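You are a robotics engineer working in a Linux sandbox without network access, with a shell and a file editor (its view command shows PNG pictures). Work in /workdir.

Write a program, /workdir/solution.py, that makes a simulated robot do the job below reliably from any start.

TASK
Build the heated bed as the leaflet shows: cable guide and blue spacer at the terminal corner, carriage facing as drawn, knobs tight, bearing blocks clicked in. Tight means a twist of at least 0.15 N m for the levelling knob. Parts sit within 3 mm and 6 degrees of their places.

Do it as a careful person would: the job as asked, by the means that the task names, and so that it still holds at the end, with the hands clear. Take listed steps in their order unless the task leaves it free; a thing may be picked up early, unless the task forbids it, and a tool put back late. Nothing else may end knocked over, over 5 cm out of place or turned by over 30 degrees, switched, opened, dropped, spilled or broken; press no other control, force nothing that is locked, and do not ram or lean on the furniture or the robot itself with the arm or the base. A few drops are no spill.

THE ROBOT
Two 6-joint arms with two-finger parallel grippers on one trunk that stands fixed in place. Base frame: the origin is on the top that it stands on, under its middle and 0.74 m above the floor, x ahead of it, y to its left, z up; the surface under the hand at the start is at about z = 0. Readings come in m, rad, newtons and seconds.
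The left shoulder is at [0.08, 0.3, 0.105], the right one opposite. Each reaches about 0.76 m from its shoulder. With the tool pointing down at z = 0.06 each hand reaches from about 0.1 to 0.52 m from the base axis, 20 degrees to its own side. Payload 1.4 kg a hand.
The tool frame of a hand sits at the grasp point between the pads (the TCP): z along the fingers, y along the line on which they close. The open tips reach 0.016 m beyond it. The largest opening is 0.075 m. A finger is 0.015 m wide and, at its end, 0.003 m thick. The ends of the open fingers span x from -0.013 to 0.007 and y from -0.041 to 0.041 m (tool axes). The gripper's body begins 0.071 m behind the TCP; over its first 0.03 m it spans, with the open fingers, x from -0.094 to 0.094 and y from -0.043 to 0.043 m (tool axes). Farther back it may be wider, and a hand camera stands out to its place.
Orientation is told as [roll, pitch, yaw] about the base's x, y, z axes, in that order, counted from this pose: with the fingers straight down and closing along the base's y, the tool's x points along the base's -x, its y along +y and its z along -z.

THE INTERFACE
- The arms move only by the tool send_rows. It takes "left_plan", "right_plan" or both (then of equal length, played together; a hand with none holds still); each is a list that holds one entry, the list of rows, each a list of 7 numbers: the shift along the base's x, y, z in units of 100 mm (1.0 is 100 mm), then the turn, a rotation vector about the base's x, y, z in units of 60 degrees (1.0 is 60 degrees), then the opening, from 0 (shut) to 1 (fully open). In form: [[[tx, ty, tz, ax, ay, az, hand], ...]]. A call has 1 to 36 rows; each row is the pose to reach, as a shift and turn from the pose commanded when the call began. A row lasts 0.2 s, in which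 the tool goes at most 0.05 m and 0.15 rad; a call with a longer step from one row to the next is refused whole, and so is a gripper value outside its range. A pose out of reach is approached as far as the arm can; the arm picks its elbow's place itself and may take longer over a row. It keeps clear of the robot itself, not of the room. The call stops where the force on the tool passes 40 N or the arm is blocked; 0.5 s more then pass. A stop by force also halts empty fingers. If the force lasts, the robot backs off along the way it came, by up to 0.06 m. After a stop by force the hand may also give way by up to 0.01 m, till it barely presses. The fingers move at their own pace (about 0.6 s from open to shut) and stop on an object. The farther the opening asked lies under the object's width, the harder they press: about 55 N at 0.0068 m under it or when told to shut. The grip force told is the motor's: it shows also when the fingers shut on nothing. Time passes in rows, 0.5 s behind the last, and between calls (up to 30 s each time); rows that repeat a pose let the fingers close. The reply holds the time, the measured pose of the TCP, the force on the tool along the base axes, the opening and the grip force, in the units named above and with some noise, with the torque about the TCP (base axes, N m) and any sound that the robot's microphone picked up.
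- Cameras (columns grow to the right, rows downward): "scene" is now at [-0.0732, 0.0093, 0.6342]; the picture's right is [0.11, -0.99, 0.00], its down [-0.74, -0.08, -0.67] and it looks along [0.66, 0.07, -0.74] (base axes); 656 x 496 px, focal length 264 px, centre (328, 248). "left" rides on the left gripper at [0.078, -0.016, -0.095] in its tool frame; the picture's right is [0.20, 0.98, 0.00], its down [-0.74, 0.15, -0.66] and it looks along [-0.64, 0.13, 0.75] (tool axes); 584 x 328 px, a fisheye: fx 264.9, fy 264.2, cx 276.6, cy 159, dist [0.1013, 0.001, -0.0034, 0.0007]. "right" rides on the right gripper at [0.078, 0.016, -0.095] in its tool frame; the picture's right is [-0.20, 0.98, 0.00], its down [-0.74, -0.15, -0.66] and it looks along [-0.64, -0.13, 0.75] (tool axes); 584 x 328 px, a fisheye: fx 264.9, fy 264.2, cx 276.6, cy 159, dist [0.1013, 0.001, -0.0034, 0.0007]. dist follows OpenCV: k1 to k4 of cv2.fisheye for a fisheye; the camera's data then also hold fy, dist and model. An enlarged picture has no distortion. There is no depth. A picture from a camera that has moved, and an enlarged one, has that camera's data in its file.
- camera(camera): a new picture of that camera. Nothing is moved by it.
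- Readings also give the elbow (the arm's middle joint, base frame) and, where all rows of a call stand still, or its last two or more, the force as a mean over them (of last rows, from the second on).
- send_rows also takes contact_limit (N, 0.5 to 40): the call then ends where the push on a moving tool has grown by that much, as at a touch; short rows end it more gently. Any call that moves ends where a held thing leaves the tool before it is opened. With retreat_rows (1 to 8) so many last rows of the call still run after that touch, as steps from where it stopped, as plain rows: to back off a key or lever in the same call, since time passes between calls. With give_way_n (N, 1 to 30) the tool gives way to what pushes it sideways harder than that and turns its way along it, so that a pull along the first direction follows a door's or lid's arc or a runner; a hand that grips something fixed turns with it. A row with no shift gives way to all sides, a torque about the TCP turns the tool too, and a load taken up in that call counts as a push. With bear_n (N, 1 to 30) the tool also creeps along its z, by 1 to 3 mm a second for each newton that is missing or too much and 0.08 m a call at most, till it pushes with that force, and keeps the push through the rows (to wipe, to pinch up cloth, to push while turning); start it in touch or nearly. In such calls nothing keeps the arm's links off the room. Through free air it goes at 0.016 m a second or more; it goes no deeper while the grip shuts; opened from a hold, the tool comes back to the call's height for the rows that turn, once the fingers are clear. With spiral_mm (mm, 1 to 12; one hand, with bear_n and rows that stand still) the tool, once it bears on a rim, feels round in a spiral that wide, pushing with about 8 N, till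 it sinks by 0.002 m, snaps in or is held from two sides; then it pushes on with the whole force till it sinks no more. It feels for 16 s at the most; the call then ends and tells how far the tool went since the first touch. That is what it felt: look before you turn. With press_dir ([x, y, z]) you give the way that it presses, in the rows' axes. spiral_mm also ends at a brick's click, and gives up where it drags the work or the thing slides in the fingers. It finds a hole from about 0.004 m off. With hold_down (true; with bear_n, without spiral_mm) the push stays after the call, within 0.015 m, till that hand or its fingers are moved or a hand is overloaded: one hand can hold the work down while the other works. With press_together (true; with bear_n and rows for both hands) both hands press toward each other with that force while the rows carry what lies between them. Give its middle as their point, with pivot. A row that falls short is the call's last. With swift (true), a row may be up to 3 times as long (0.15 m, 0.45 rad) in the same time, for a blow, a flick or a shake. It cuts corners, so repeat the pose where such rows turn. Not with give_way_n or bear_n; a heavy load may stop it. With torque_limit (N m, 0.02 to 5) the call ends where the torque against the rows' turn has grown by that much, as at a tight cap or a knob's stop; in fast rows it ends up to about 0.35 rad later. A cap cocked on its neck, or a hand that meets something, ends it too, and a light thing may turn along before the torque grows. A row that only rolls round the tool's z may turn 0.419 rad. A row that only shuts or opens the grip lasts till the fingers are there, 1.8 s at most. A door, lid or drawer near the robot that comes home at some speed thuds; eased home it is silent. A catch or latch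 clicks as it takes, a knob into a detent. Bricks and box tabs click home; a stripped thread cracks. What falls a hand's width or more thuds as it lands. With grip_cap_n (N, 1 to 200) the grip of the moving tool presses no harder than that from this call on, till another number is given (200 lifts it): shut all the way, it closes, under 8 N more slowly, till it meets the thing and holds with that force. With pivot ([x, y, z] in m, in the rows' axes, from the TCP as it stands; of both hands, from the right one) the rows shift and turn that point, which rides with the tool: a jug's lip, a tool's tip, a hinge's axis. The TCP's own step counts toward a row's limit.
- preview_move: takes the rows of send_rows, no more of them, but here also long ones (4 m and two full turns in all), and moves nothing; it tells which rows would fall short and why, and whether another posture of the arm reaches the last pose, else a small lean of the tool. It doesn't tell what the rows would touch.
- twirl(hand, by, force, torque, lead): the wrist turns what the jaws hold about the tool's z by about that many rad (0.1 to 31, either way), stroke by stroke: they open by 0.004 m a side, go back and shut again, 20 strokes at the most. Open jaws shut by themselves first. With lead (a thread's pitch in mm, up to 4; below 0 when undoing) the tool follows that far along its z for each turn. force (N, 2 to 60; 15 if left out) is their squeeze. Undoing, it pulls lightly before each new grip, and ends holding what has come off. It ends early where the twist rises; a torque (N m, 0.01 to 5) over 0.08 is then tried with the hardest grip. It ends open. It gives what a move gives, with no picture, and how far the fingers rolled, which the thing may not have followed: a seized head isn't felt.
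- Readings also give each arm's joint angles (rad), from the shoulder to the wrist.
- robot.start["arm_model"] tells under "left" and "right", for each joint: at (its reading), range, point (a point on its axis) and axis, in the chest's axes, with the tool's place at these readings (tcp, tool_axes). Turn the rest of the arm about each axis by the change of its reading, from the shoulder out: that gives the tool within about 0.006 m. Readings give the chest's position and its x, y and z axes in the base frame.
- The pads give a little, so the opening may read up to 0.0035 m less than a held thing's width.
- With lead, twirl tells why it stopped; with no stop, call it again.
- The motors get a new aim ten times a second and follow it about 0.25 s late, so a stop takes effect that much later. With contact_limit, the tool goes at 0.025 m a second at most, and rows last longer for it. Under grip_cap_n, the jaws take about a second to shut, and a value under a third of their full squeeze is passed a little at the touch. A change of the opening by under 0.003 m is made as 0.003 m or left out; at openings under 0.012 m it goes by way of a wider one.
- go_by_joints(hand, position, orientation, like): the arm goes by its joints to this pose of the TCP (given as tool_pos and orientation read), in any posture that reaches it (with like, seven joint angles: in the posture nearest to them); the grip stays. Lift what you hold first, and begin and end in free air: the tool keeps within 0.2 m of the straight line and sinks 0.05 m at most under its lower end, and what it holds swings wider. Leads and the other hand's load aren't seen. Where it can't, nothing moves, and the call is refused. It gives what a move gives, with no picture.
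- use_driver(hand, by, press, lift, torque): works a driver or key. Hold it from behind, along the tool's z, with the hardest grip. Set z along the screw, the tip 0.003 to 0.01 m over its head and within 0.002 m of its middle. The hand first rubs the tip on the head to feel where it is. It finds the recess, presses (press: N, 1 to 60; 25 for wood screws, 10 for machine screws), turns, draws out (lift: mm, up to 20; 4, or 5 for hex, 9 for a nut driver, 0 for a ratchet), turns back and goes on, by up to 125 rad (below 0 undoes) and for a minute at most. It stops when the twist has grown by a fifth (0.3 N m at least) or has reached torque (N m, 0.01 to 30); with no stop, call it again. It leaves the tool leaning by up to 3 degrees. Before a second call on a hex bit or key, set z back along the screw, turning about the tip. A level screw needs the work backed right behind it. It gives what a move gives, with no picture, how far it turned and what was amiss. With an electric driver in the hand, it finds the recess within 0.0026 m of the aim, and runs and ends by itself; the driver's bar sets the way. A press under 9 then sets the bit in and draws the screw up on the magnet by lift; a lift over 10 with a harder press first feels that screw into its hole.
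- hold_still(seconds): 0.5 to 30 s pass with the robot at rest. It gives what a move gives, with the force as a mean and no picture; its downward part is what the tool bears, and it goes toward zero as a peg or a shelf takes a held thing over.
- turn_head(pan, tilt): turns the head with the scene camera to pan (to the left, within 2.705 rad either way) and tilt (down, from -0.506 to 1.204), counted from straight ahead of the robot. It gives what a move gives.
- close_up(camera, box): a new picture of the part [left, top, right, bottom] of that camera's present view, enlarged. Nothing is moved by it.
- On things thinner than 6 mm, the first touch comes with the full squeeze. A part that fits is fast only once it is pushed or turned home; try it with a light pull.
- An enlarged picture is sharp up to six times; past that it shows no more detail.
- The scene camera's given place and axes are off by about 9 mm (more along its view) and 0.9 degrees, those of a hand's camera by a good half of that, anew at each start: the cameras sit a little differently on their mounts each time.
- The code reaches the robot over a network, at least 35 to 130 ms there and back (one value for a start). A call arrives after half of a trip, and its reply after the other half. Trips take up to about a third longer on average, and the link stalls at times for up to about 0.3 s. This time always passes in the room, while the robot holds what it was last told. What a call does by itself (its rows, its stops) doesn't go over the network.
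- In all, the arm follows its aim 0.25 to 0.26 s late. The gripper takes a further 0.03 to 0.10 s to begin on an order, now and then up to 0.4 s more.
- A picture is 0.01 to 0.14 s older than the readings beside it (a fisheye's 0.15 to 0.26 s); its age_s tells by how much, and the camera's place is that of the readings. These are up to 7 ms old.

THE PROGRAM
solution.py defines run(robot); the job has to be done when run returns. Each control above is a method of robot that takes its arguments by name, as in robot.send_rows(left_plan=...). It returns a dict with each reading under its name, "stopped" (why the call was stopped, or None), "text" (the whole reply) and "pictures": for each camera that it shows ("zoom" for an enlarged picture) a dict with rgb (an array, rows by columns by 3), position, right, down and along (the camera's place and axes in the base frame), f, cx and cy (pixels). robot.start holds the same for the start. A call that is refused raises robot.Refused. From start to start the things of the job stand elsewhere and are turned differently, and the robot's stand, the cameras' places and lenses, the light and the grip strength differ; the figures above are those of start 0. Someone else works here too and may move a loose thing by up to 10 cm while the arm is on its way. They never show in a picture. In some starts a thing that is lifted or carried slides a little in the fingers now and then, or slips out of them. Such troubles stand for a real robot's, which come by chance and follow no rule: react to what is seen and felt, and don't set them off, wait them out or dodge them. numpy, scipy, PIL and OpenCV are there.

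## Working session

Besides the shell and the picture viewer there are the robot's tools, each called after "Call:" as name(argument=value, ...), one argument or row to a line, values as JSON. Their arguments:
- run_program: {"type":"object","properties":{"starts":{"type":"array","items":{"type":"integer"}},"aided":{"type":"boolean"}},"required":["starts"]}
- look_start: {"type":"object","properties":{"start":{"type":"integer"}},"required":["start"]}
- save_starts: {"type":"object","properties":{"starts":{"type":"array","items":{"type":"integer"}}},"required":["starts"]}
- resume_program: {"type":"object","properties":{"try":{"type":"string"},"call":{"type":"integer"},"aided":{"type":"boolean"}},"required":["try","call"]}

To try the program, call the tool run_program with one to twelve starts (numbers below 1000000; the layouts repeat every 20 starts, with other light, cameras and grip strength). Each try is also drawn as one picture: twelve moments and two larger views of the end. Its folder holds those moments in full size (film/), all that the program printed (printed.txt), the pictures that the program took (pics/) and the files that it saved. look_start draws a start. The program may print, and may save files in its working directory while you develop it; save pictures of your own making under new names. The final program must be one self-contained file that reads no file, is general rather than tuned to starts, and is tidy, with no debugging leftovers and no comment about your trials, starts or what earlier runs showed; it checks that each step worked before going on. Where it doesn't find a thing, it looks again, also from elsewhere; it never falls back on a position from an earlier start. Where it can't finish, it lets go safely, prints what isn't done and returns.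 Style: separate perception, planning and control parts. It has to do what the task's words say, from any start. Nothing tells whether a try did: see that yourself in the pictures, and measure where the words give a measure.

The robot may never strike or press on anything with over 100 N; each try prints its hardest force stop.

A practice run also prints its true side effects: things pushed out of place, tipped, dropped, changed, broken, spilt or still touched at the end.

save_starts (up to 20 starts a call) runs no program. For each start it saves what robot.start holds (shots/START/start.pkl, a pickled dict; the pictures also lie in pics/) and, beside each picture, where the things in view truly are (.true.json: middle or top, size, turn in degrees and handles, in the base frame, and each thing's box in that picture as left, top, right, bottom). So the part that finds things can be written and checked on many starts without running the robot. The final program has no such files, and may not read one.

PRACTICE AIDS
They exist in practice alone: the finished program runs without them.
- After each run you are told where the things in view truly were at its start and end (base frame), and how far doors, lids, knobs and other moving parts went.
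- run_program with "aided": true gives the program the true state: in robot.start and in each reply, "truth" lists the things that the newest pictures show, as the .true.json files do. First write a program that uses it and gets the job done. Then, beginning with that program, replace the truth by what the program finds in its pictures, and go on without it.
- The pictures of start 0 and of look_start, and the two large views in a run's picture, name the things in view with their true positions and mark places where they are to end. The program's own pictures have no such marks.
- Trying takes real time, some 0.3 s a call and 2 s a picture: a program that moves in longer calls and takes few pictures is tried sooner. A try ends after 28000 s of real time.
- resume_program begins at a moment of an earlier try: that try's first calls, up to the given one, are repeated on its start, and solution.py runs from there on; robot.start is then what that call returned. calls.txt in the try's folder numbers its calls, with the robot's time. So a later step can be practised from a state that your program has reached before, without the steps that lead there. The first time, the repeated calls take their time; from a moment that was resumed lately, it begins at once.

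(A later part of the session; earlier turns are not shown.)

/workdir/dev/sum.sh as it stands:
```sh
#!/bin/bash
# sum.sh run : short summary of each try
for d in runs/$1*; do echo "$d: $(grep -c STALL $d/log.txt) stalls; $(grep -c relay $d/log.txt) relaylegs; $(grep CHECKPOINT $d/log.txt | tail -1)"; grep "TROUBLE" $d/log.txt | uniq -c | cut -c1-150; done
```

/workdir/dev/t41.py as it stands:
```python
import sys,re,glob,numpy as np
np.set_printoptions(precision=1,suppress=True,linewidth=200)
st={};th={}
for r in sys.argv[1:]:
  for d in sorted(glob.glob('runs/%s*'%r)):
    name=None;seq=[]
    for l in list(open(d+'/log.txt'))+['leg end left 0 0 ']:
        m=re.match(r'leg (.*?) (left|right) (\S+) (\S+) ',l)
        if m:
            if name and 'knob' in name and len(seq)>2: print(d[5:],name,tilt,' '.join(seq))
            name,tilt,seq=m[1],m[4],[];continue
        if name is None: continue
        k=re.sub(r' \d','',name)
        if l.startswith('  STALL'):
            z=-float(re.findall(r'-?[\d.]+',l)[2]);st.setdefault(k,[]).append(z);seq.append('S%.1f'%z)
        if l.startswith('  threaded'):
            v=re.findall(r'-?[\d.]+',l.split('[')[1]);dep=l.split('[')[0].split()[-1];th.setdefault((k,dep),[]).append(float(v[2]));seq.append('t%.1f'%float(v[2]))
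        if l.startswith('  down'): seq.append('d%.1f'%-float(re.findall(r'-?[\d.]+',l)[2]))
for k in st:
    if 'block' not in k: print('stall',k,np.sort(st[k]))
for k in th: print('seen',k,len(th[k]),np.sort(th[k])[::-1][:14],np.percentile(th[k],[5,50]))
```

```bash
cd /workdir && bash dev/sum.sh 065; cd dev; PYTHONPATH=$PYTHONPATH:. python3 t41.py 065 2>&1 | tail -20
```

```text
runs/065_start408: 0 stalls; 1 relaylegs; CHECKPOINT end calls 1088 time 1284.70 real 1961
runs/065_start411: 2 stalls; 2 relaylegs; CHECKPOINT end calls 1130 time 1286.60 real 1932
runs/065_start412: 0 stalls; 3 relaylegs; CHECKPOINT end calls 1073 time 1341.40 real 2064
runs/065_start413: 4 stalls; 2 relaylegs; CHECKPOINT end calls 1108 time 1271.50 real 1904
runs/065_start415: 21 stalls; 3 relaylegs; CHECKPOINT end calls 1595 time 1778.20 real 2547
      1 TROUBLE install the knob is not seen where it was 
      1 TROUBLE install the knob 4 sits beside its place 
      1 TROUBLE install the bearing block 3 does not go on 
runs/065_start416: 4 stalls; 3 relaylegs; CHECKPOINT end calls 1250 time 1383.50 real 2081
runs/065_start417: 3 stalls; 1 relaylegs; CHECKPOINT end calls 1085 time 1374.40 real 2030
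runs/065_start418: 1 stalls; 4 relaylegs; CHECKPOINT end calls 1255 time 1567.50 real 2263
runs/065_start425: 10 stalls; 2 relaylegs; CHECKPOINT end calls 1338 time 1596.60 real 2423
      1 TROUBLE install a pose is out of the arm's reach 
runs/065_start426: 16 stalls; 1 relaylegs; CHECKPOINT end calls 1446 time 1517.70 real 2316
      1 TROUBLE install the orange spacer is not seen where it was 
runs/065_start427: 5 stalls; 4 relaylegs; CHECKPOINT end calls 1286 time 1413.80 real 2146
runs/065_start554: 14 stalls; 3 relaylegs; CHECKPOINT end calls 1410 time 1574.80 real 2247
      1 TROUBLE install the blue spacer does not go on 
```

```bash
cd /workdir && cat src/70_job.py | sed -n 420,900p
```

```text
    # Mounting

    def sight(self, hand, slot, twin):
        """Measures the held part and the bed; returns the tool's pose for the part seated as its twin."""
        held = apply(hand.tool @ hand.load.in_tool, slot.shape.hull.corners)
        seat = apply(self.bench.bed, slot.seat[:3, 3])
        wide = hand.picture()
        if slot.shape is CARRIAGE:
            close = hand.picture(around(seat + 0.02 * UP, 0.06))
            self.see_load(hand, [wide, close])
        else:
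            close = hand.picture(np.vstack([held, around(seat, 0.025)]))
            self.see_load(hand, [close])
        return self.see_bed(hand, wide, close) @ twin @ invert(hand.load.in_tool)

    def is_threaded(self, hand, slot, twin, depth):
        """Whether a small part is seen so far down its stud; on top of it, the part or the arm may have yielded."""
        seat = self.sight(hand, slot, twin) @ hand.load.in_tool
        error = motion_vector(invert(seat) @ hand.tool @ hand.load.in_tool)
        log("  threaded", slot.name, depth / MM, (error - np.r_[0, 0, slot.entry, 0, 0, 0]) / np.repeat([MM, DEG], 3))  #dbg
        return error[2] < slot.entry - depth and np.linalg.norm(error[3:5]) < 7 * DEG

    def enter(self, hand, slot, twin, aim, depth):
        """Lowers the held part toward a depth in its slot; returns whether it has gone in."""
        reached = hand.lower(raised(aim, slot.entry - depth), 2 * MM)
        if slot.shape in (CARRIAGE, BLOCK):
            return reached
        return hand.tool[2, 3] - aim[2, 3] < slot.entry - depth / 2 and self.is_threaded(hand, slot, twin, depth / 2)

    def engage(self, hand, slot, twin):
        """Lowers the held part till it has entered its slot; returns the tool's pose for the part seated."""
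        goal = self.bench.bed @ twin @ invert(hand.load.in_tool)
        for _ in range(2):
            self.hover(hand, goal, slot.entry + ENTRY_GAP)
            goal = self.sight(hand, slot, twin)
            if ground_gap(goal, hand.tool) < 15 * MM:
                break
        for aside in ENTRY_PROBES:
            hand.go(raised(goal, slot.entry + 4 * MM), hold=1)
            goal = self.sight(hand, slot, twin)
            points = apply(hand.load.in_tool, STUDS if slot.shape is CARRIAGE else np.zeros(3))
            aim = pose(apply(pose(yaw=tool_yaw(goal)), np.r_[aside, 0] * MM)) @ goal
            hand.centre(raised(aim, slot.entry + 2.5 * MM), 0.45 * MM, 6, points, 1.5 * MM)
            log("  centred", ((apply(aim, points) - apply(hand.tool, points)) / MM).ravel())  #dbg
            if all(self.enter(hand, slot, twin, aim, depth * MM) for depth in ENTRY_DEPTHS[slot.shape]):
                return goal
            log("  STALL", ((apply(aim, points) - apply(hand.tool, points)) / MM).ravel())  #dbg
            hand.rise(ENTRY_GAP)
        raise Trouble(f"the {slot.name} does not go on")

    def push_home(self, hand, slot, twin, goal):
        """Takes a part that has entered its slot down to its seat and lets go."""
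        if slot.shape is BLOCK:
            slot.pressed_home = hand.press(goal, CLICK_PUSH)
            log("  pressed", slot.pressed_home, difference(goal, hand.tool) / np.repeat([MM, DEG], 3))  #dbg
            if not slot.pressed_home and hand.tool[2, 3] - self.sight(hand, slot, twin)[2, 3] > slot.entry - MM:
                raise Trouble(f"the {slot.name} does not go into its pocket")
        else:
            rest = KNOB_TRAVEL if slot.shape is KNOB else -MM
            hand.lower(raised(goal, rest), 6 * MM, play=MM)
            log("  down", difference(goal, hand.tool) / np.repeat([MM, DEG], 3))  #dbg
            hand.relax()
            height = hand.tool[2, 3] - goal[2, 3]
            doubtful = height > rest + 5 * MM and slot.shape is not CARRIAGE
            if height > slot.entry - MM or doubtful and not self.is_threaded(hand, slot, twin, 3 * MM):
                raise Trouble(f"the {slot.name} jams on its stud")
        self.bench.mounted.add(slot)
        self.let_go(hand, slot.entry + 10 * MM)

    def see_seat(self, hand, slot):
        """The poses of a slot's seat and of its part as the hand sees them; the latter is None if it isn't there."""
        shape, wide = slot.shape, hand.picture()
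        close = hand.picture(surroundings(shape, self.bench.bed @ slot.seat, 15 * MM))
        bed = self.see_bed(hand, wide, close)
        seat, pictures = bed @ slot.seat, [wide, close] if shape is CARRIAGE else [close]
        blockers = placed(BED.studs + BED.raised[1:], bed) + self.bench.mounted_solids(bed, slot)
        likely = [pose(KNOB_TRAVEL / 2 * UP, turn * DEG) for turn in (0, 10, 20)] if shape is KNOB else [np.eye(4)]
        fit = self.best_fit(hand, shape, seat @ likely, pictures, leeway(1, 2, 1, 8), WIDE_REACH[1:], blockers)
        if fit.support < 0.6:
            turns = {GUIDE: (0, -25, 25), KNOB: (0, 15)}.get(shape, [0])
            others = [pose(share * slot.entry * UP, turn * DEG) for share in (0.1, 0.55, 1) for turn in turns]
            other = self.best_fit(hand, shape, seat @ others, pictures, leeway(3, 4, 3, 12), WIDE_REACH, blockers)
            fit = likelier(fit, other)
        log("  seat", slot.name, motion_vector(invert(seat) @ fit.pose) / np.repeat([MM, DEG], 3), fit.support)  #dbg
        return seat, fit.pose if fit.support > 0.45 else None

    def check_seat(self, hand, slot):
        fault = seat_fault(slot, *self.see_seat(hand, slot))
        if fault:
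            raise Trouble(f"the {slot.name} {fault}")

    def mend(self, slot):
        """Looks again at a slot that should be filled and sets its part right; returns False if it is empty."""
        self.stance = stance = self.planner.best_stance(self.planner.mountings(slot))
        hand, twin = self.hand_of(stance.hold.arm), invert(self.bench.bed) @ stance.place
        hand.opening = grip_width(slot.shape, stance.hold) + LEAVING_GAP + 2 * MM
        self.hover(hand, stance.tool, slot.entry + 1.5 * ENTRY_GAP)
        seat, place = self.see_seat(hand, slot)
        if place is None or not seat_fault(slot, seat, place):
            return place is not None
        turn = invert(slot.seat) @ twin
        self.grasp(hand, Leg(Part(slot.shape, place), stance._replace(place=place @ turn), stance, slot))
        goal, height = seat @ turn @ invert(hand.load.in_tool), place[2, 3] - seat[2, 3]
        if height < slot.entry - 2 * MM and ground_gap(place, seat) < 4 * MM and lean_of(place) < 6 * DEG:
            hand.centre(goal, 0.6 * MM, 5, apply(hand.load.in_tool, slot.shape.hull.corners))
        else:
            self.bench.mounted.remove(slot)
            hand.rise(slot.entry + ENTRY_GAP - height)
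            goal = self.engage(hand, slot, twin)
        self.push_home(hand, slot, twin, goal)
        self.check_seat(hand, slot)
        return True

    def fill(self, slot):
        """Fetches a part and mounts it, by way of other spots on the table if need be."""
        if slot in self.bench.mounted:
            if self.mend(slot):
                return
            self.bench.mounted.remove(slot)
        for _ in range(6):
            self.search()
            if not self.bench.parts(slot.shape):
                # It may be in its slot after all, so the next attempt looks there first.
                self.bench.mounted.add(slot)
                raise Trouble(f"no {slot.shape.name} is to be seen")
            hand, leg = self.approach(slot)
            self.grasp(hand, leg)
            self.bench.loose.remove(leg.part)
            hand.rise(18 * MM)
            checkpoint(self, "held " + slot.name)  #dbg
            if leg.slot:
                self.stance, twin = leg.leave, invert(self.bench.bed) @ leg.leave.place
                self.push_home(hand, slot, twin, self.engage(hand, slot, twin))
                return self.check_seat(hand, slot)
            self.put_down(hand, leg.leave)
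        raise Trouble(f"no hand gets the {slot.name} to its place")

    # Screwing

    def see_knob(self, hand, place):
        """The middle of the underside of a knob that sits on its stud near this place."""
        guesses = [pose(place, turn * DEG) for turn in (0, 10, 20)]
        close = hand.picture(surroundings(KNOB, guesses[0], 11 * MM))
        fit = self.best_fit(hand, KNOB, guesses, [close], leeway(3, 2, 0.5, 12), WIDE_REACH)
        if fit.support < 0.5:
            raise Trouble("the knob is not seen on its stud")
        return fit.pose[:3, 3]

    def stroke(self, hand, tools, drift, sink):
        """Grips a knob and turns it through the tool poses; returns whether it got tight.

        The hand ends shifted by drift, and all the way it aims too low by sink, so as to bear on the knob.
        """
        hand.grip(0, grip_cap_n=200)
        start, tools = hand.tool[:3, 3] - tools[0, :3, 3], raised(tools, -sink)
        tools[:, :3, 3] += np.linspace(start, drift + start * UP, len(tools))
        postures, twists = hand.arm.postures(tools), []
        if hand.follow(postures[2::2], pace=2, swift=True, torque_limit=SEATING_TWIST):
            for posture in postures[np.argmin(abs(postures[:, 5] - hand.joints[5])) + 1:]:
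                hand.send(hand.line(hand.aim, posture + hand.sag, 1.0))
                twists.append(hand.twist)
                if hand.twist > 2 * FIRM_TWIST or len(twists) > 2 and min(twists[-3:]) > FIRM_TWIST:
                    hand.relax()
                    return True
        return False

    def tighten(self, slot):
        """Screws a knob down, stroke by stroke, till it is tight on the carriage."""
        place = apply(self.bench.bed, slot.seat[:3, 3]) + KNOB_TRAVEL / 2 * UP
        sweep = self.planner.sweep(slot, place)
        hand = self.hand_of(sweep.hold.arm)
        log("sweep", hand.side, len(sweep.tools), sweep.hold.tilt / DEG, sweep.merit)  #dbg
        self.stance = Stance(sweep.merit, sweep.hold, pose(place), pose(place) @ sweep.tools[0])
        hand.opening = SWEEP_OPENING
        self.hover(hand, self.stance.tool, 20 * MM)
        place = home = self.see_knob(hand, place)
        hand.centre(pose(place) @ sweep.tools[0], 2 * MM, 3)
        advance = THREAD_PITCH * len(sweep.tools) * SWEEP_STEP / (2 * np.pi)
        for count in range(int(2.5 * KNOB_TRAVEL / advance)):
            tools = pose(place) @ sweep.tools
            hand.centre(tools[0], 2 * MM, 6, slack=2 * MM)
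            log("stroke", count, place / MM, difference(tools[0], hand.tool) / np.repeat([MM, DEG], 3), truth_knob())  #dbg
            tight = self.stroke(hand, tools, np.r_[(home - place)[:2], -advance], THREADING_SINK * (count < 2))
            hand.grip(SWEEP_OPENING)
            if tight:
                hand.rise(25 * MM)
                seat, knob = self.see_seat(hand, slot)
                if knob is None or knob[2, 3] - seat[2, 3] > 0.55 * KNOB_TRAVEL:
                    raise Trouble(f"the {slot.name} has stuck before it is down")
                return
            back = hand.arm.postures(tools[::3])
            reached = np.argmin(abs(back[:, 5] - hand.joints[5]))
            hand.move(back[max(reached - 1, 0)::-1], hold=1, pace=3, swift=True)
            place = self.see_knob(hand, place)
        raise Trouble(f"the {slot.name} does not get tight")

    # The whole

    def install(self, slot):
        self.fill(slot)
        if slot.shape is KNOB:
            self.tighten(slot)

    def recover(self):
        """Empties the hands, lifts them and looks at what lies before them."""
        for hand in [hand for hand in self.hands if not hand.parked]:
            hand.relax()
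            slot = hand.load and hand.load.leg.slot
            if slot in self.bench.mounted or not hand.holds():
                if slot:
                    self.bench.mounted.add(slot)
                hand.grip(hand.opening or hand.width + LEAVING_GAP)
                hand.load = None
            if hand.tips[2] < SAFE_HEIGHT:
                hand.rise(SAFE_HEIGHT - hand.tips[2])
            if self.planner.way_out(hand.tool).any():
                hand.go(pose(25 * MM * self.planner.way_out(hand.tool)) @ hand.tool)
            if hand.load:
                self.put_down(hand, self.planner.spot_for(hand.load.part, hand.load.leg.take))
            if self.bench.bed is not None:
                self.see_parts(hand, hand.picture())

    def persist(self, action, *arguments, attempts=ATTEMPTS):
        """Tries an action several times, with a recovery after each trouble; returns whether it worked."""
        for attempt in range(attempts):
            try:
                self.stance = None
                if self.upset:
                    self.recover()
                    self.upset = False
                if attempt % 4 == 3:
                    self.survey(self.find_bed())
                action(*arguments)
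                return True
            except (Trouble, self.robot.Refused, ValueError) as trouble:
                print(f"trouble: {trouble}")
                log("TROUBLE", action.__name__, trouble, "" if isinstance(trouble, Trouble) else traceback.format_exc())  #dbg
                checkpoint(self, "trouble %d" % _N[1])  #dbg
                self.upset = True
                self.planner.failed += [self.stance] * bool(self.stance)
        return False

    def build(self):
        """Goes through the leaflet's steps; returns the names of the parts that are not built in."""
        steps = self.bench.steps
        undone = [slot for step in steps for slot in step]
        if getattr(self, "resumed", 0): undone = [slot for slot in undone if slot.name not in _DONE]  #dbg
        if getattr(self, "resumed", 0) or self.persist(self.prepare, attempts=3):  #dbg
        #fin if self.persist(self.prepare, attempts=3):
            checkpoint(self, "prepared")  #dbg
            for step in steps:
                if step[0].shape is CARRIAGE:
                    # The guide turns freely till it is clamped, and the fingers have worked beside it.
                    self.persist(self.mend, steps[0][0], attempts=3)
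                for slot in sorted(step, key=lambda slot: -(self.bench.bed @ slot.seat)[1, 3]):
                    if slot not in undone: continue  #dbg
                    if not self.persist(self.install, slot):
                        return [slot.name for slot in undone]
                    undone.remove(slot)
                    _DONE.append(slot.name)  #dbg
                    checkpoint(self, slot.name)  #dbg
            undone = [slot for slot in steps[-1] if not self.persist(self.fill, slot)]
        return [slot.name for slot in undone]

    def leave(self):
        """Parks both hands; what one can't put away is set down right below it."""
        if self.persist(self.clear_way, attempts=3):
            return
        for hand in self.hands:
            with suppress(Trouble):
                if hand.load:
                    hand.lower(raised(hand.tool, -hand.tips[2]), 5 * MM)
                    hand.relax()
                    self.let_go(hand, SAFE_HEIGHT)


def run(robot):
    job = Job(robot)
    undone = job.build()
    job.leave()
    print("not done: " + ", ".join(undone) if undone else "the heated bed is built")
```

```bash
cd /workdir && for s in 415; do grep -nE "^(leg|sweep|CHECKPOINT|TROUBLE)|STALL|threaded|seat |pressed|down " runs/065_start$s/log.txt | cut -c1-170 | sed -n '/CHECKPOINT carriage/,$p' | head -120; done
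```

```text
628:CHECKPOINT carriage calls 516 time 465.60 real 649
629:leg knob 2 right 0 8.00 [394.5 -215.8 -0.0 | 0.0 0.0] relay [310.0 -50.0 0.0 | 60.0 0.0] 0.90 0.91
647:CHECKPOINT held knob 2 calls 531 time 490.40 real 670
659:leg knob 2 left 0 8.00 [312.5 -47.7 0.0 | 60.2 0.0]  [344.7 214.2 25.0 | -39.3 0.0] 0.92 0.87
673:CHECKPOINT held knob 2 calls 555 time 520.60 real 700
697:  threaded knob 2 2.25 [ 0.64 -0.35 -4.04  0.24  0.4   0.13]
698:  down [-0.07  0.91 -4.88 -0.06  0.04  0.06]
707:  seat knob 2 [-0.38  0.12  5.47  0.76 -0.63  0.06] 0.95
708:sweep left 29 8.00 3.63
812:  seat knob 2 [ 0.04  0.12  0.6   0.68 -0.37  6.65] 0.99
813:CHECKPOINT knob 2 calls 657 time 669.90 real 999
814:leg knob 3 right 0 15.00 [507.0 -110.0 0.0 | 15.0 0.0] relay [360.0 -50.0 0.0 | 30.0 0.0] 0.74 0.82
829:CHECKPOINT held knob 3 calls 669 time 691.40 real 1017
848:leg knob 3 left 0 15.00 [361.7 -49.6 0.0 | 29.9 0.0]  [509.5 189.5 25.0 | 21.2 0.0] 0.83 0.62
866:CHECKPOINT held knob 3 calls 704 time 730.10 real 1054
897:  threaded knob 3 2.25 [ 1.28  0.09 -4.45  0.14  0.03  0.  ]
898:  down [-1.61 -0.03 -4.17  0.05  0.19  0.04]
907:  seat knob 3 [ 0.11 -0.18  5.17  0.71  0.3  29.74] 0.97
908:sweep left 30 8.00 3.59
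1020:  seat knob 3 [-0.08  0.17  0.67  1.1  -0.   14.96] 0.96
1021:CHECKPOINT knob 3 calls 821 time 890.70 real 1307
1022:leg knob 1 right 0 8.00 [490.3 -377.4 0.0 | 15.0 0.0]  [318.2 54.5 25.0 | 19.7 0.0] 0.83 0.73
1027:TROUBLE install the knob is not seen where it was 
1028:CHECKPOINT trouble 826 calls 826 time 901.80 real 1317
1033:leg knob 1 right 0 8.00 [468.1 -357.6 0.0 | 15.0 0.0]  [318.2 54.5 25.0 | 19.7 0.0] 0.82 0.73
1049:CHECKPOINT held knob 1 calls 845 time 918.10 real 1336
1073:  STALL [ 1.67  2.65 -6.85]
1095:  threaded knob 1 2.25 [ 0.88 -0.4  -4.77 -0.23  0.43  0.31]
1096:  down [-0.29  0.05 -4.16 -0.14  0.23  0.  ]
1105:  seat knob 1 [-0.2   0.15  5.33  1.    0.58  0.29] 1.00
1106:sweep left 30 8.00 3.73
1217:  seat knob 1 [ 0.18  0.24  0.63  0.7  -0.59  7.94] 1.00
1218:CHECKPOINT knob 1 calls 972 time 1089.00 real 1617
1219:leg knob 4 right 0 28.00 [457.8 -287.3 0.0 | 15.0 0.0]  [479.3 21.5 25.0 | 78.7 0.0] 0.49 -0.54
1236:CHECKPOINT held knob 4 calls 986 time 1109.80 real 1634
1256:  STALL [ 0.16 -0.03 -8.92]
1283:  threaded knob 4 2.25 [ 6.97 -0.27 -4.06 -0.44  1.29 -0.4 ]
1287:  down [-1.31 -1.39 -5.02 -0.03  0.18 -0.02]
1296:  seat knob 4 [ 5.73 -0.03  5.38  0.1   0.59  0.26] 0.93
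1297:TROUBLE install the knob 4 sits beside its place 
1298:CHECKPOINT trouble 1033 calls 1033 time 1145.20 real 1701
1310:  seat knob 4 [-0.53 -1.26  4.71  0.09 -0.03  0.22] 0.95
1311:sweep left 18 22.00 1.40
1506:  seat knob 4 [-0.04 -0.02  0.54  0.76  0.4  -6.89] 0.96
1507:CHECKPOINT knob 4 calls 1179 time 1356.90 real 1999
1508:leg bearing block 3 left 90 28.00 [452.6 -82.0 -0.0 | 15.0 0.0]  [419.0 155.6 25.0 | -101.1 0.0] -0.11 -0.25
1525:CHECKPOINT held bearing block 3 calls 1192 time 1373.50 real 2019
1556:  STALL [-1.07  0.09 -5.87]
1583:  STALL [-1.2   0.17 -7.05]
1612:  STALL [-0.89  0.18 -5.58]
1638:  STALL [-1.37 -0.67 -7.64]
1658:  STALL [-1.47  0.53 -8.75]
1677:  STALL [-2.42  0.74 -9.01]
1706:  STALL [-1.28 -0.11 -5.14]
1726:  STALL [ 0.15 -0.24 -7.57]
1728:TROUBLE install the bearing block 3 does not go on 
1729:CHECKPOINT trouble 1340 calls 1340 time 1491.00 real 2198
1747:leg bearing block 3 right 0 15.00 [444.0 -54.5 -0.0 | 60.0 0.0] relay [310.0 -25.0 0.0 | 60.0 0.0] 0.79 0.84
1769:CHECKPOINT held bearing block 3 calls 1372 time 1557.50 real 2282
1785:leg bearing block 3 left 90 8.00 [312.4 -24.0 0.0 | 59.6 0.0]  [417.6 157.6 25.0 | -100.8 0.0] 0.88 0.17
1806:CHECKPOINT held bearing block 3 calls 1404 time 1595.70 real 2315
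1835:  pressed True [-0.98 -0.08  0.01  0.27  0.82 -0.13]
1841:  seat bearing block 3 [ 0.32 -0.64  0.75  0.09 -0.47 -0.33] 0.89
1842:CHECKPOINT bearing block 3 calls 1434 time 1618.40 real 2350
1843:leg bearing block 1 right 0 28.00 [497.0 -206.4 -0.0 | 135.0 0.0]  [381.8 90.7 25.0 | 79.3 0.0] 0.31 -0.31
1863:CHECKPOINT held bearing block 1 calls 1449 time 1640.30 real 2367
1892:  STALL [-1.3  -1.16 -5.64]
1926:  pressed True [-1.72 -1.45 -1.79 -0.71  0.53 -0.05]
1932:  seat bearing block 1 [-0.02 -0.61  0.75 -0.25 -0.08  0.42] 0.98
1933:CHECKPOINT bearing block 1 calls 1510 time 1689.10 real 2435
1934:leg bearing block 2 right 0 28.00 [578.5 -296.0 -0.0 | 120.0 0.0]  [427.3 84.3 25.0 | 79.2 0.0] -0.12 -0.63
1952:CHECKPOINT held bearing block 2 calls 1524 time 1706.00 real 2450
1977:  STALL [-0.06 -1.16 -8.25]
2011:  pressed True [-0.09 -1.61 -2.08 -0.51  0.43  0.11]
2017:  seat bearing block 2 [-0.11 -0.62  0.87 -0.31 -0.03 -0.75] 0.93
2018:CHECKPOINT bearing block 2 calls 1579 time 1750.10 real 2522
2025:  seat bearing block 1 [-0.4   1.9   3.07  1.05  0.44  0.86] 0.77
2031:  seat bearing block 2 [-0.1   0.15  1.5  -0.05  0.07 -0.14] 0.86
2037:  seat bearing block 3 [ 0.13  0.05  1.33  0.58 -0.   -0.25] 0.97
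2039:CHECKPOINT end calls 1595 time 1778.20 real 2547
```

```bash
cd /workdir && for s in 426; do grep -nE "^(leg|sweep|CHECKPOINT|TROUBLE)|STALL|threaded|seat |pressed|down " runs/065_start$s/log.txt | cut -c1-150 | head -150; done
```

```text
48:CHECKPOINT prepared calls 46 time 57.30 real 68
50:leg cable guide right 90 22.00 [245.2 -214.2 -0.0 | -120.0 0.0]  [265.1 111.1 4.0 | -5.7 0.0] 0.49 -0.25
67:CHECKPOINT held cable guide calls 62 time 73.40 real 84
101:  threaded cable guide 1.60 [ 1.73  1.85 -0.5  -1.9  -0.28  0.3 ]
102:  STALL [ -0.84  -1.79 -27.6 ]
124:  threaded cable guide 1.60 [ 0.79  0.52 -3.81 -1.02  0.18 -0.01]
131:  threaded cable guide 3.50 [ 0.19 -0.08 -6.89 -1.52  0.32  0.4 ]
142:  down [ 1.04 -0.06  0.44  0.08 -0.07  0.04]
150:  seat cable guide [-0.09 -0.32 -0.38  0.89 -0.68  0.06] 0.94
151:CHECKPOINT cable guide calls 130 time 122.30 real 147
152:leg blue spacer right 0 22.00 [330.1 -372.1 -0.0 | 0.0 0.0]  [265.1 111.6 8.0 | 84.2 0.0] 0.68 -0.43
163:CHECKPOINT held blue spacer calls 143 time 136.80 real 161
191:  threaded blue spacer 1.60 [-0.17 -0.53 -3.21  0.28  0.22  0.31]
197:  threaded blue spacer 3.50 [-0.15 -0.43 -6.43  0.31  0.27  0.2 ]
203:  down [ 0.52  0.26  0.41  0.06  0.02 -0.05]
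210:  seat blue spacer [ 0.44 -0.86  0.48  0.4   0.12  0.  ] 0.91
211:CHECKPOINT blue spacer calls 181 time 164.10 real 206
214:leg orange spacer 1 left 0 15.00 [174.0 -97.3 0.0 | 0.0 0.0]  [434.8 94.8 4.0 | -35.8 0.0] 0.87 0.22
228:CHECKPOINT held orange spacer 1 calls 198 time 189.50 real 228
256:  threaded orange spacer 1 1.60 [ 0.46  0.17 -3.62  0.29 -0.09  0.03]
262:  threaded orange spacer 1 3.50 [ 0.18  0.56 -7.54  0.55 -0.14 -0.29]
267:  down [ 1.15 -0.51  1.35 -0.21 -0.08 -0.08]
274:  seat orange spacer 1 [-0.29  0.22  0.38 -0.19 -0.77  0.  ] 0.97
275:CHECKPOINT orange spacer 1 calls 235 time 214.40 real 271
276:leg orange spacer 3 right 0 8.00 [330.0 -212.9 0.0 | 0.0 0.0]  [247.8 -58.9 4.0 | 54.2 0.0] 0.94 0.32
281:TROUBLE install the orange spacer is not seen where it was 
282:CHECKPOINT trouble 240 calls 240 time 225.70 real 281
287:leg orange spacer 3 right 0 8.00 [383.9 -211.4 0.0 | 0.0 0.0]  [247.8 -58.9 4.0 | 54.2 0.0] 0.94 0.32
303:CHECKPOINT held orange spacer 3 calls 259 time 243.80 real 297
330:  threaded orange spacer 3 1.60 [-0.27  0.69 -3.59 -0.53  0.05  0.45]
337:  threaded orange spacer 3 3.50 [-0.51  0.7  -7.21 -0.14  0.02 -0.18]
345:  down [ 0.99 -0.13  0.37  0.06 -0.04 -0.05]
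352:  seat orange spacer 3 [-0.93 -0.36  0.83  0.43 -0.39 -0.  ] 0.99
353:CHECKPOINT orange spacer 3 calls 299 time 270.50 real 349
366:leg orange spacer 2 right 0 0.00 [41.8 -165.6 0.0 | 0.0 0.0]  [417.1 -75.3 4.0 | -65.8 0.0] 0.64 -0.27
381:CHECKPOINT held orange spacer 2 calls 326 time 285.90 real 368
403:  STALL [  0.47  -1.08 -29.92]
433:  STALL [ -1.59  -1.63 -28.85]
450:  STALL [  0.29  -0.64 -29.84]
471:  threaded orange spacer 2 1.60 [ 0.48 -0.08 -1.96 -0.49  0.03 -0.11]
477:  threaded orange spacer 2 3.50 [ 0.42 -0.29 -6.17 -0.6   0.01 -0.11]
482:  down [ 1.56  0.17  0.47 -0.02 -0.13  0.18]
490:  seat orange spacer 2 [-0.13  0.49  0.46 -0.21 -0.26  0.  ] 1.00
491:CHECKPOINT orange spacer 2 calls 416 time 355.40 real 483
498:  seat cable guide [-0.24  0.13  0.12  0.54  0.46  0.52] 1.00
500:leg carriage left -90 8.00 [232.0 344.0 0.0 | 80.0 0.0]  [341.1 19.1 22.0 | -5.7 0.0] 0.67 0.78
509:leg carriage left 90 0.00 [231.5 340.2 0.0 | -98.6 0.0] relay [260.0 325.0 0.0 | 180.0 0.0] 0.68 0.44
523:CHECKPOINT held carriage calls 446 time 387.80 real 521
536:leg carriage left -90 8.00 [259.3 325.7 0.0 | -179.8 0.0]  [341.1 19.1 22.0 | -5.7 0.0] 0.68 0.78
553:CHECKPOINT held carriage calls 475 time 419.10 real 559
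585:  STALL [ -0.54   0.57 -11.9   -0.56   0.36 -12.53  -0.76   0.38 -13.1   -0.74   0.59 -12.47]
606:  STALL [ -0.15   0.48 -11.95  -0.15   0.49 -12.27  -0.15   0.49 -12.6   -0.15   0.48 -12.27]
628:  STALL [  0.06  -0.07 -12.03   0.07   0.07 -12.09   0.22   0.05 -12.14   0.2   -0.09 -12.08]
648:  STALL [  0.36  -0.61 -12.6    0.37  -0.48 -12.55   0.5   -0.5  -12.49   0.49  -0.62 -12.54]
666:  down [ 1.5  -1.4  -0.48 -0.12 -0.08  0.  ]
673:  seat carriage [-0.08 -0.22  0.83 -0.11 -0.13 -0.15] 0.75
674:CHECKPOINT carriage calls 580 time 499.90 real 701
675:leg knob 1 left 0 15.00 [258.8 -145.0 0.0 | 0.0 0.0]  [266.0 111.4 25.0 | -65.6 0.0] 0.49 0.79
692:CHECKPOINT held knob 1 calls 596 time 516.70 real 718
717:  STALL [-0.84  1.12 -7.67]
737:  threaded knob 1 2.25 [ 0.43  0.06 -4.   -0.14  0.56  0.02]
738:  down [-0.29  0.77 -4.92  0.04  0.02 -0.11]
747:  seat knob 1 [-0.2   0.04  5.42  0.68  0.9   0.99] 0.97
748:sweep left 30 8.00 3.76
869:  seat knob 1 [-0.13  0.02  0.28  0.66  0.81  9.44] 0.88
870:CHECKPOINT knob 1 calls 735 time 694.40 real 1067
871:leg knob 2 left 0 28.00 [376.4 -153.2 0.0 | 15.0 0.0]  [430.2 91.5 25.0 | 24.8 0.0] 0.03 0.33
885:CHECKPOINT held knob 2 calls 748 time 708.10 real 1084
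917:  STALL [-0.83  0.94 -8.04]
943:  threaded knob 2 2.25 [-0.25  0.23 -3.65 -0.34  0.15  0.13]
945:  down [-0.08  0.52 -4.74  0.15  0.12  0.08]
954:  seat knob 2 [ 0.02 -0.07  5.21 -0.32  0.34 30.3 ] 0.93
955:sweep left 29 8.00 3.55
1072:  seat knob 2 [-0.09  0.05  0.5   0.86  0.65 34.42] 1.00
1073:CHECKPOINT knob 2 calls 896 time 890.40 real 1374
1074:leg knob 4 right 0 8.00 [479.9 -312.2 0.0 | 0.0 0.0]  [249.1 -59.2 25.0 | 54.2 0.0] 0.94 0.94
1089:CHECKPOINT held knob 4 calls 909 time 909.80 real 1397
1107:  STALL [-0.87 -0.91 -9.02]
1132:  STALL [-0.86 -1.   -9.06]
1148:  STALL [ 0.92 -0.01 -8.3 ]
1172:  STALL [-0.58 -1.5  -8.89]
1187:  STALL [-0.89 -1.07 -8.63]
1207:  STALL [-0.79 -2.23 -8.19]
1231:  threaded knob 4 2.25 [ 0.28 -0.2  -3.83  0.05  0.67  0.07]
1232:  down [ 0.11  0.3  -4.57 -0.38  0.32 -0.03]
1241:  seat knob 4 [-0.16 -0.2   5.77 -0.73  1.01  0.37] 1.00
1242:sweep left 30 8.00 3.70
1361:  seat knob 4 [-0.13  0.09  0.65  0.72  0.7  15.16] 0.99
1362:CHECKPOINT knob 4 calls 1124 time 1148.60 real 1765
1363:leg knob 3 right 0 8.00 [383.2 -455.5 0.0 | 0.0 0.0]  [413.5 -81.4 25.0 | -35.3 0.0] 0.93 0.72
1371:leg knob 3 right 0 8.00 [374.4 -434.1 0.0 | 26.3 0.0]  [413.5 -81.4 25.0 | -35.3 0.0] 0.91 0.72
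1384:CHECKPOINT held knob 3 calls 1142 time 1173.10 real 1799
1410:  threaded knob 3 2.25 [ 0.58 -0.04 -3.39  0.06 -0.33 -0.08]
1411:  down [-0.78  0.28 -4.98  0.    0.06  0.03]
1420:  seat knob 3 [ 0.32 -0.29  4.74  0.47  0.2  29.95] 0.95
1421:sweep right 30 8.00 3.68
1552:  seat knob 3 [-0.2   0.08  0.66  0.75  0.31 29.38] 0.96
1553:CHECKPOINT knob 3 calls 1275 time 1357.10 real 2100
1554:leg bearing block 1 right 90 8.00 [435.7 -218.6 0.0 | 165.0 0.0]  [314.4 16.6 25.0 | -9.1 0.0] 0.74 0.10
1579:CHECKPOINT held bearing block 1 calls 1296 time 1381.50 real 2122
1612:  pressed True [-0.28 -0.84  0.03 -0.53  0.6  -0.01]
1618:  seat bearing block 1 [-0.24 -0.53  1.24 -0.11  0.11  0.36] 0.99
1619:CHECKPOINT bearing block 1 calls 1331 time 1408.00 real 2170
1620:leg bearing block 3 right 90 15.00 [437.1 -173.7 -0.0 | 75.0 0.0]  [382.6 -18.2 25.0 | -9.1 0.0] 0.75 -0.02
1641:CHECKPOINT held bearing block 3 calls 1348 time 1427.30 real 2189
1673:  pressed True [ 1.15 -0.54 -1.14 -0.4   0.32  0.15]
1679:  seat bearing block 3 [-0.39 -0.54  1.02 -0.33 -0.23 -0.35] 0.89
1680:CHECKPOINT bearing block 3 calls 1381 time 1453.60 real 2235
1681:leg bearing block 2 right 90 8.00 [469.4 -371.7 0.0 | 105.0 0.0]  [307.7 -29.6 25.0 | -8.9 0.0] 0.87 0.09
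1703:CHECKPOINT held bearing block 2 calls 1398 time 1472.30 real 2251
1736:  pressed True [ 0.28 -1.07 -0.5  -0.4   0.51  0.15]
1742:  seat bearing block 2 [-0.27 -0.45  1.17 -0.12  0.19 -0.02] 0.84
1743:CHECKPOINT bearing block 2 calls 1431 time 1498.90 real 2293
1749:  seat bearing block 1 [-0.21 -0.31  1.09  0.01  0.01  0.32] 0.98
1755:  seat bearing block 2 [-0.31 -0.42  1.2  -0.14  0.11 -0.02] 0.89
1761:  seat bearing block 3 [-0.36 -0.6   1.2  -0.38 -0.06 -0.32] 0.85
1763:CHECKPOINT end calls 1446 time 1517.70 real 2316
```

```bash
cd /workdir && sed -n 1421,1553p runs/065_start426/log.txt | grep -E "stroke|twist|torque|stop" | cut -c1-200 | head -50; sed -n 1520,1552p runs/065_start426/log.txt | cut -c1-220
```

```text
stroke 0 [413.06 -81.45  31.06] [-1.49 -0.22 -0.84 -0.07 -0.06 -0.06] []
   .1176 t1210.3 r n14 lag[-0.8 -0.2  1.6 -0.   0.1  0.9] at[411.4 -78.2  52.3] y-66.8 F[4.9 5.3 4.7] w38.4/57 Tz0.06 {'swift': True, 'torque_limit': 0.2}  
stroke 1 [414.18 -83.47  30.18] [-1.32 -0.61  0.33 -0.24  0.09 -0.03] []
   .1184 t1223.0 r n14 lag[-0.6 -0.5  1.9 -0.  -0.2  1. ] at[414.3 -79.   50.5] y-67.0 F[11.1  7.3  5. ] w38.4/56 Tz0.06 {'swift': True, 'torque_limit': 0.2}  
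stroke 2 [417.12 -83.39  29.63] [-0.07 -0.37 -0.7  -0.15 -0.06  0.01] []
   .1191 t1235.5 r n15 lag[-0.4 -0.6  1.3  0.6 -1.1  0.9] at[416.6 -82.6  51.4] y-67.3 F[0.1 0.8 0.2] w38.4/57 Tz0.08 {'swift': True, 'torque_limit': 0.2}  
stroke 3 [420.83 -87.75  29.22] [ 0.39 -0.02 -0.94 -0.22  0.05  0.11] []
   .1200 t1248.5 r n14 lag[ 0.  -0.9  2.   0.8 -1.5  1. ] at[419.7 -80.5  50.1] y-66.9 F[11.4  6.5  4.8] w38.2/57 Tz0.04 {'swift': True, 'torque_limit': 0.2}  
stroke 4 [423.32 -87.01  28.79] [-1.05 -1.12  0.55 -0.14  0.18  0.01] []
   .1210 t1264.5 r n15 lag[ 0.1 -0.9  2.1  0.5 -1.4  1.1] at[419.5 -80.2  48.5] y-66.9 F[4.6 2.7 2.8] w38.2/57 Tz0.08 {'swift': True, 'torque_limit': 0.2}  
stroke 5 [424.49 -87.36  28.46] [-0.28 -0.35 -0.74 -0.16  0.03  0.07] []
   .1218 t1277.8 r n15 lag[ 0.1 -0.4  1.   1.8 -1.7  0.9] at[421.1 -81.1  48.4] y-67.3 F[5.6 1.8 2.8] w38.2/57 Tz0.11 {'swift': True, 'torque_limit': 0.2}  
stroke 6 [426.93 -87.71  27.81] [ 0.11  0.74  1.94  0.12 -0.17  0.14] []
   .1225 t1289.4 r n14 lag[ 0.2 -1.1  2.3  0.2 -2.7  0.9] at[421.7 -84.4  46.1] y-67.1 F[5.4 0.1 1.5] w38.2/57 Tz0.08 {'swift': True, 'torque_limit': 0.2}  
stroke 7 [427.12 -92.59  28.32] [ 0.41  1.54  5.02  0.16 -0.51  0.16] []
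   .1237 t1306.7 r n14 lag[ 0.5 -0.7  1.4  1.  -1.5  1.1] at[420.8 -83.8  44. ] y-67.3 F[12.   5.5  4.3] w38.4/57 Tz0.02 {'swift': True, 'torque_limit': 0.2}  
stroke 8 [425.7  -93.18  26.92] [-1.63  0.22  0.99 -0.14  0.01  0.18] []
   .1244 t1319.1 r n14 lag[ 0.5 -0.7  1.5  1.2 -2.5  1.4] at[423.4 -85.8  46.5] y-67.1 F[10.5  3.4  3.4] w38.2/57 Tz0.05 {'swift': True, 'torque_limit': 0.2}  
stroke 9 [428.91 -94.67  26.27] [-0.45 -0.29  0.47 -0.06  0.01 -0.04] []
   .1252 t1334.3 r n15 lag[0. 0. 0. 0. 0. 0.] at[424.7 -87.4  46.3] y-67.4 F[ 0.8  0.5 -0.6] w37.9/58 Tz-0.02 {'swift': True, 'torque_limit': 0.2} stopped in row 15 (right hand): the torque grew by th
stroke 10 [425.91 -99.18  26.93] [ 2.5  -1.5  -0.48  0.03 -0.04 -0.1 ] []
   .1265 t1351.1 r n14 lag[0. 0. 0. 0. 0. 0.] at[412.4 -94.8  49.5] y-30.7 F[-4.1 -3.  -3.9] w37.5/57 Tz-0.14 {'swift': True, 'torque_limit': 0.2} stopped in row 13 (right hand): the torque grew by th
   .1249 t1325.4 r n1 lag[ 0.1 -2.   1.5 -1.2 -0.2  0.1] at[431.2 -94.8  49.8] y142.3 F[ 4.9  3.4 -0.1] w54.2/0 Tz-0.08   
   .1250 t1326.2 r n1 lag[ 0.1  0.1  2.2 -1.2  0.5  0.3] at[430.7 -95.4  47. ] y142.5 F[-2.1 -0.6  0.3] w54.2/0 Tz-0.02   
stroke 9 [428.91 -94.67  26.27] [-0.45 -0.29  0.47 -0.06  0.01 -0.04] []
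   .1251 t1327.2 r n1 lag[ 0.   0.   2.3 -1.4  0.3  0.1] at[431.  -95.6  47. ] y142.6 F[-1.8 -2.   1.7] w37.9/57 Tz-0.03 {'grip_cap_n': 200}  
   .1252 t1334.3 r n15 lag[0. 0. 0. 0. 0. 0.] at[424.7 -87.4  46.3] y-67.4 F[ 0.8  0.5 -0.6] w37.9/58 Tz-0.02 {'swift': True, 'torque_limit': 0.2} stopped in row 15 (right hand): the torque grew by the amount asked; the 
   .1253 t1335.3 r n2 lag[ 0.4 -0.   1.1  0.4 -2.8  1. ] at[425.5 -86.9  46. ] y-75.0 F[7.8 1.9 4. ] w37.9/57 Tz0.10   
   .1254 t1336.7 r n1 lag[0. 0. 0. 0. 0. 0.] at[426.  -86.9  45.9] y-75.0 F[1.7 0.9 1. ] w54.0/0 Tz0.05   ["right hand out of reach, approached as far as the arm can: row 1 (row 1: the arm can't take that pose from this 
   .1255 t1339.5 r n11 lag[-2.5  0.2 -2.7  2.7  0.4 -2.6] at[418.7 -89.8  36. ] y141.5 F[ 3.7  3.5 -1.7] w54.0/0 Tz-0.05 {'swift': True}  
  fit knob ['d491'] [428.9 -94.7 26.3 | 0.0 0.0] -> [429.1 -99.6 28.0 | -5.2 1.1] 0.15 43 [0.16 0.1  0.18]
  fit knob ['d492'] [428.9 -94.7 26.3 | 10.0 0.0] -> [425.9 -99.2 26.9 | 4.0 1.1] 0.92 254 [0.04 0.05 0.05]
  fit knob ['d493'] [428.9 -94.7 26.3 | 20.0 0.0] -> [425.7 -98.8 26.5 | 4.5 0.9] 0.86 237 [0.03 0.05 0.05]
   .1258 t1341.4 r n1 lag[-2.6  0.3 -2.8  2.9 -0.4 -3.2] at[411.6 -92.8  40.1] y142.6 F[ 4.8  3.5 -0.6] w54.0/0 Tz-0.06   
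   .1259 t1342.2 r n1 lag[-2.6  1.8 -4.4  3.4 -0.5 -2.8] at[415.  -98.9  41.8] y142.9 F[-1.  -0.1  0. ] w54.0/0 Tz-0.06   
   .1260 t1343.0 r n1 lag[-2.6  1.7 -3.8  2.9 -0.6 -2.9] at[422.4 -98.8  51.8] y142.6 F[-5.6 -2.5 -2.4] w54.0/0 Tz-0.04   
   .1261 t1343.8 r n1 lag[-2.5  2.  -3.8  2.9 -0.4 -2.8] at[ 425.8 -100.2   51.6] y142.6 F[-8.8 -5.1 -2.6] w54.0/0 Tz-0.02   
   .1262 t1344.6 r n1 lag[-2.4  2.4 -4.1  3.  -0.5 -2.7] at[ 426.6 -101.2   51. ] y142.5 F[-1.1  0.2  0. ] w54.0/0 Tz-0.01   
   .1263 t1345.4 r n1 lag[-1.9  2.5 -4.3  3.1 -0.5 -2.1] at[424.8 -98.7  48.6] y142.6 F[-2.9 -2.8 -1.2] w54.0/0 Tz0.04   
stroke 10 [425.91 -99.18  26.93] [ 2.5  -1.5  -0.48  0.03 -0.04 -0.1 ] []
   .1264 t1346.9 r n1 lag[-1.9  2.5 -4.3  3.  -0.3 -2.1] at[424.8 -98.5  48.6] y142.6 F[-5.8 -4.   0.7] w37.5/56 Tz0.04 {'grip_cap_n': 200}  
   .1265 t1351.1 r n14 lag[0. 0. 0. 0. 0. 0.] at[412.4 -94.8  49.5] y-30.7 F[-4.1 -3.  -3.9] w37.5/57 Tz-0.14 {'swift': True, 'torque_limit': 0.2} stopped in row 13 (right hand): the torque grew by the amount asked; the 
   .1266 t1352.0 r n1 lag[-0.4  0.1 -2.3 -0.  -0.6  3.1] at[410.9 -98.   53.8] y-33.4 F[-10.5  -4.7  -8. ] w37.4/56 Tz0.25   
   .1267 t1352.8 r n1 lag[-0.3 -0.3 -1.5 -0.7 -0.6  4.1] at[410.8 -97.4  54.7] y-40.0 F[-8.8 -5.7 -6.3] w37.4/56 Tz0.43   
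   .1268 t1353.6 r n1 lag[-0.2 -0.5 -0.8 -1.2 -0.5  4.7] at[410.7 -97.2  55.9] y-47.0 F[-2.3 -1.6 -4.8] w37.4/56 Tz0.39   
   .1269 t1354.4 r n1 lag[-0.2 -0.8 -0.3 -1.7 -0.4  5.3] at[410.  -96.5  56.3] y-54.0 F[-3.4 -4.2 -3.6] w37.4/56 Tz0.62   
   .1270 t1355.3 r n2 lag[-0.4 -0.6 -0.7  0.  -0.5 -0. ] at[ 414.4 -106.3   64.1] y-53.5 F[-9.  -3.3 -8.6] w37.4/57 Tz-0.13   
   .1271 t1356.3 r n1 lag[-0.4 -0.5 -0.7  0.1 -0.5  0.1] at[ 414.6 -106.5   64.5] y-53.4 F[-3.5 -0.2 -4. ] w54.5/0 Tz-0.07   
   .1272 t1357.1 r n1 lag[-0.   0.4 -1.2  0.2 -0.4  0.9] at[ 416.9 -120.6   99.8] y-52.0 F[-4.4 -2.3 -2.7] w54.5/0 Tz-0.04   
  fit heated bed ['d494'] [336.0 11.3 0.0 | -5.5 0.0] -> [349.2 8.1 1.9 | -9.2 0.9] 0.66 99 [0.44 0.3  0.48]
  fit heated bed ['d495', 'd496'] [346.1 -12.9 0.6 | -9.0 0.1] -> [346.2 -12.7 0.7 | -9.1 0.2] 0.99 405 [0.07 0.06 0.16]
  fit knob ['d497'] [416.9 -110.0 27.8 | -9.1 0.2] -> [416.7 -109.9 26.3 | -9.7 0.8] 0.96 159 [0.04 0.06 0.09]
  fit knob ['d498'] [416.9 -110.0 27.8 | 0.9 0.2] -> [416.7 -109.9 26.3 | -9.7 0.8] 0.96 159 [0.04 0.06 0.09]
  fit knob ['d499'] [416.9 -110.0 27.8 | 10.9 0.2] -> [416.7 -109.9 26.3 | 20.3 0.8] 0.96 159 [0.03 0.07 0.09]
  seat knob 3 [-0.2   0.08  0.66  0.75  0.31 29.38] 0.96
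```

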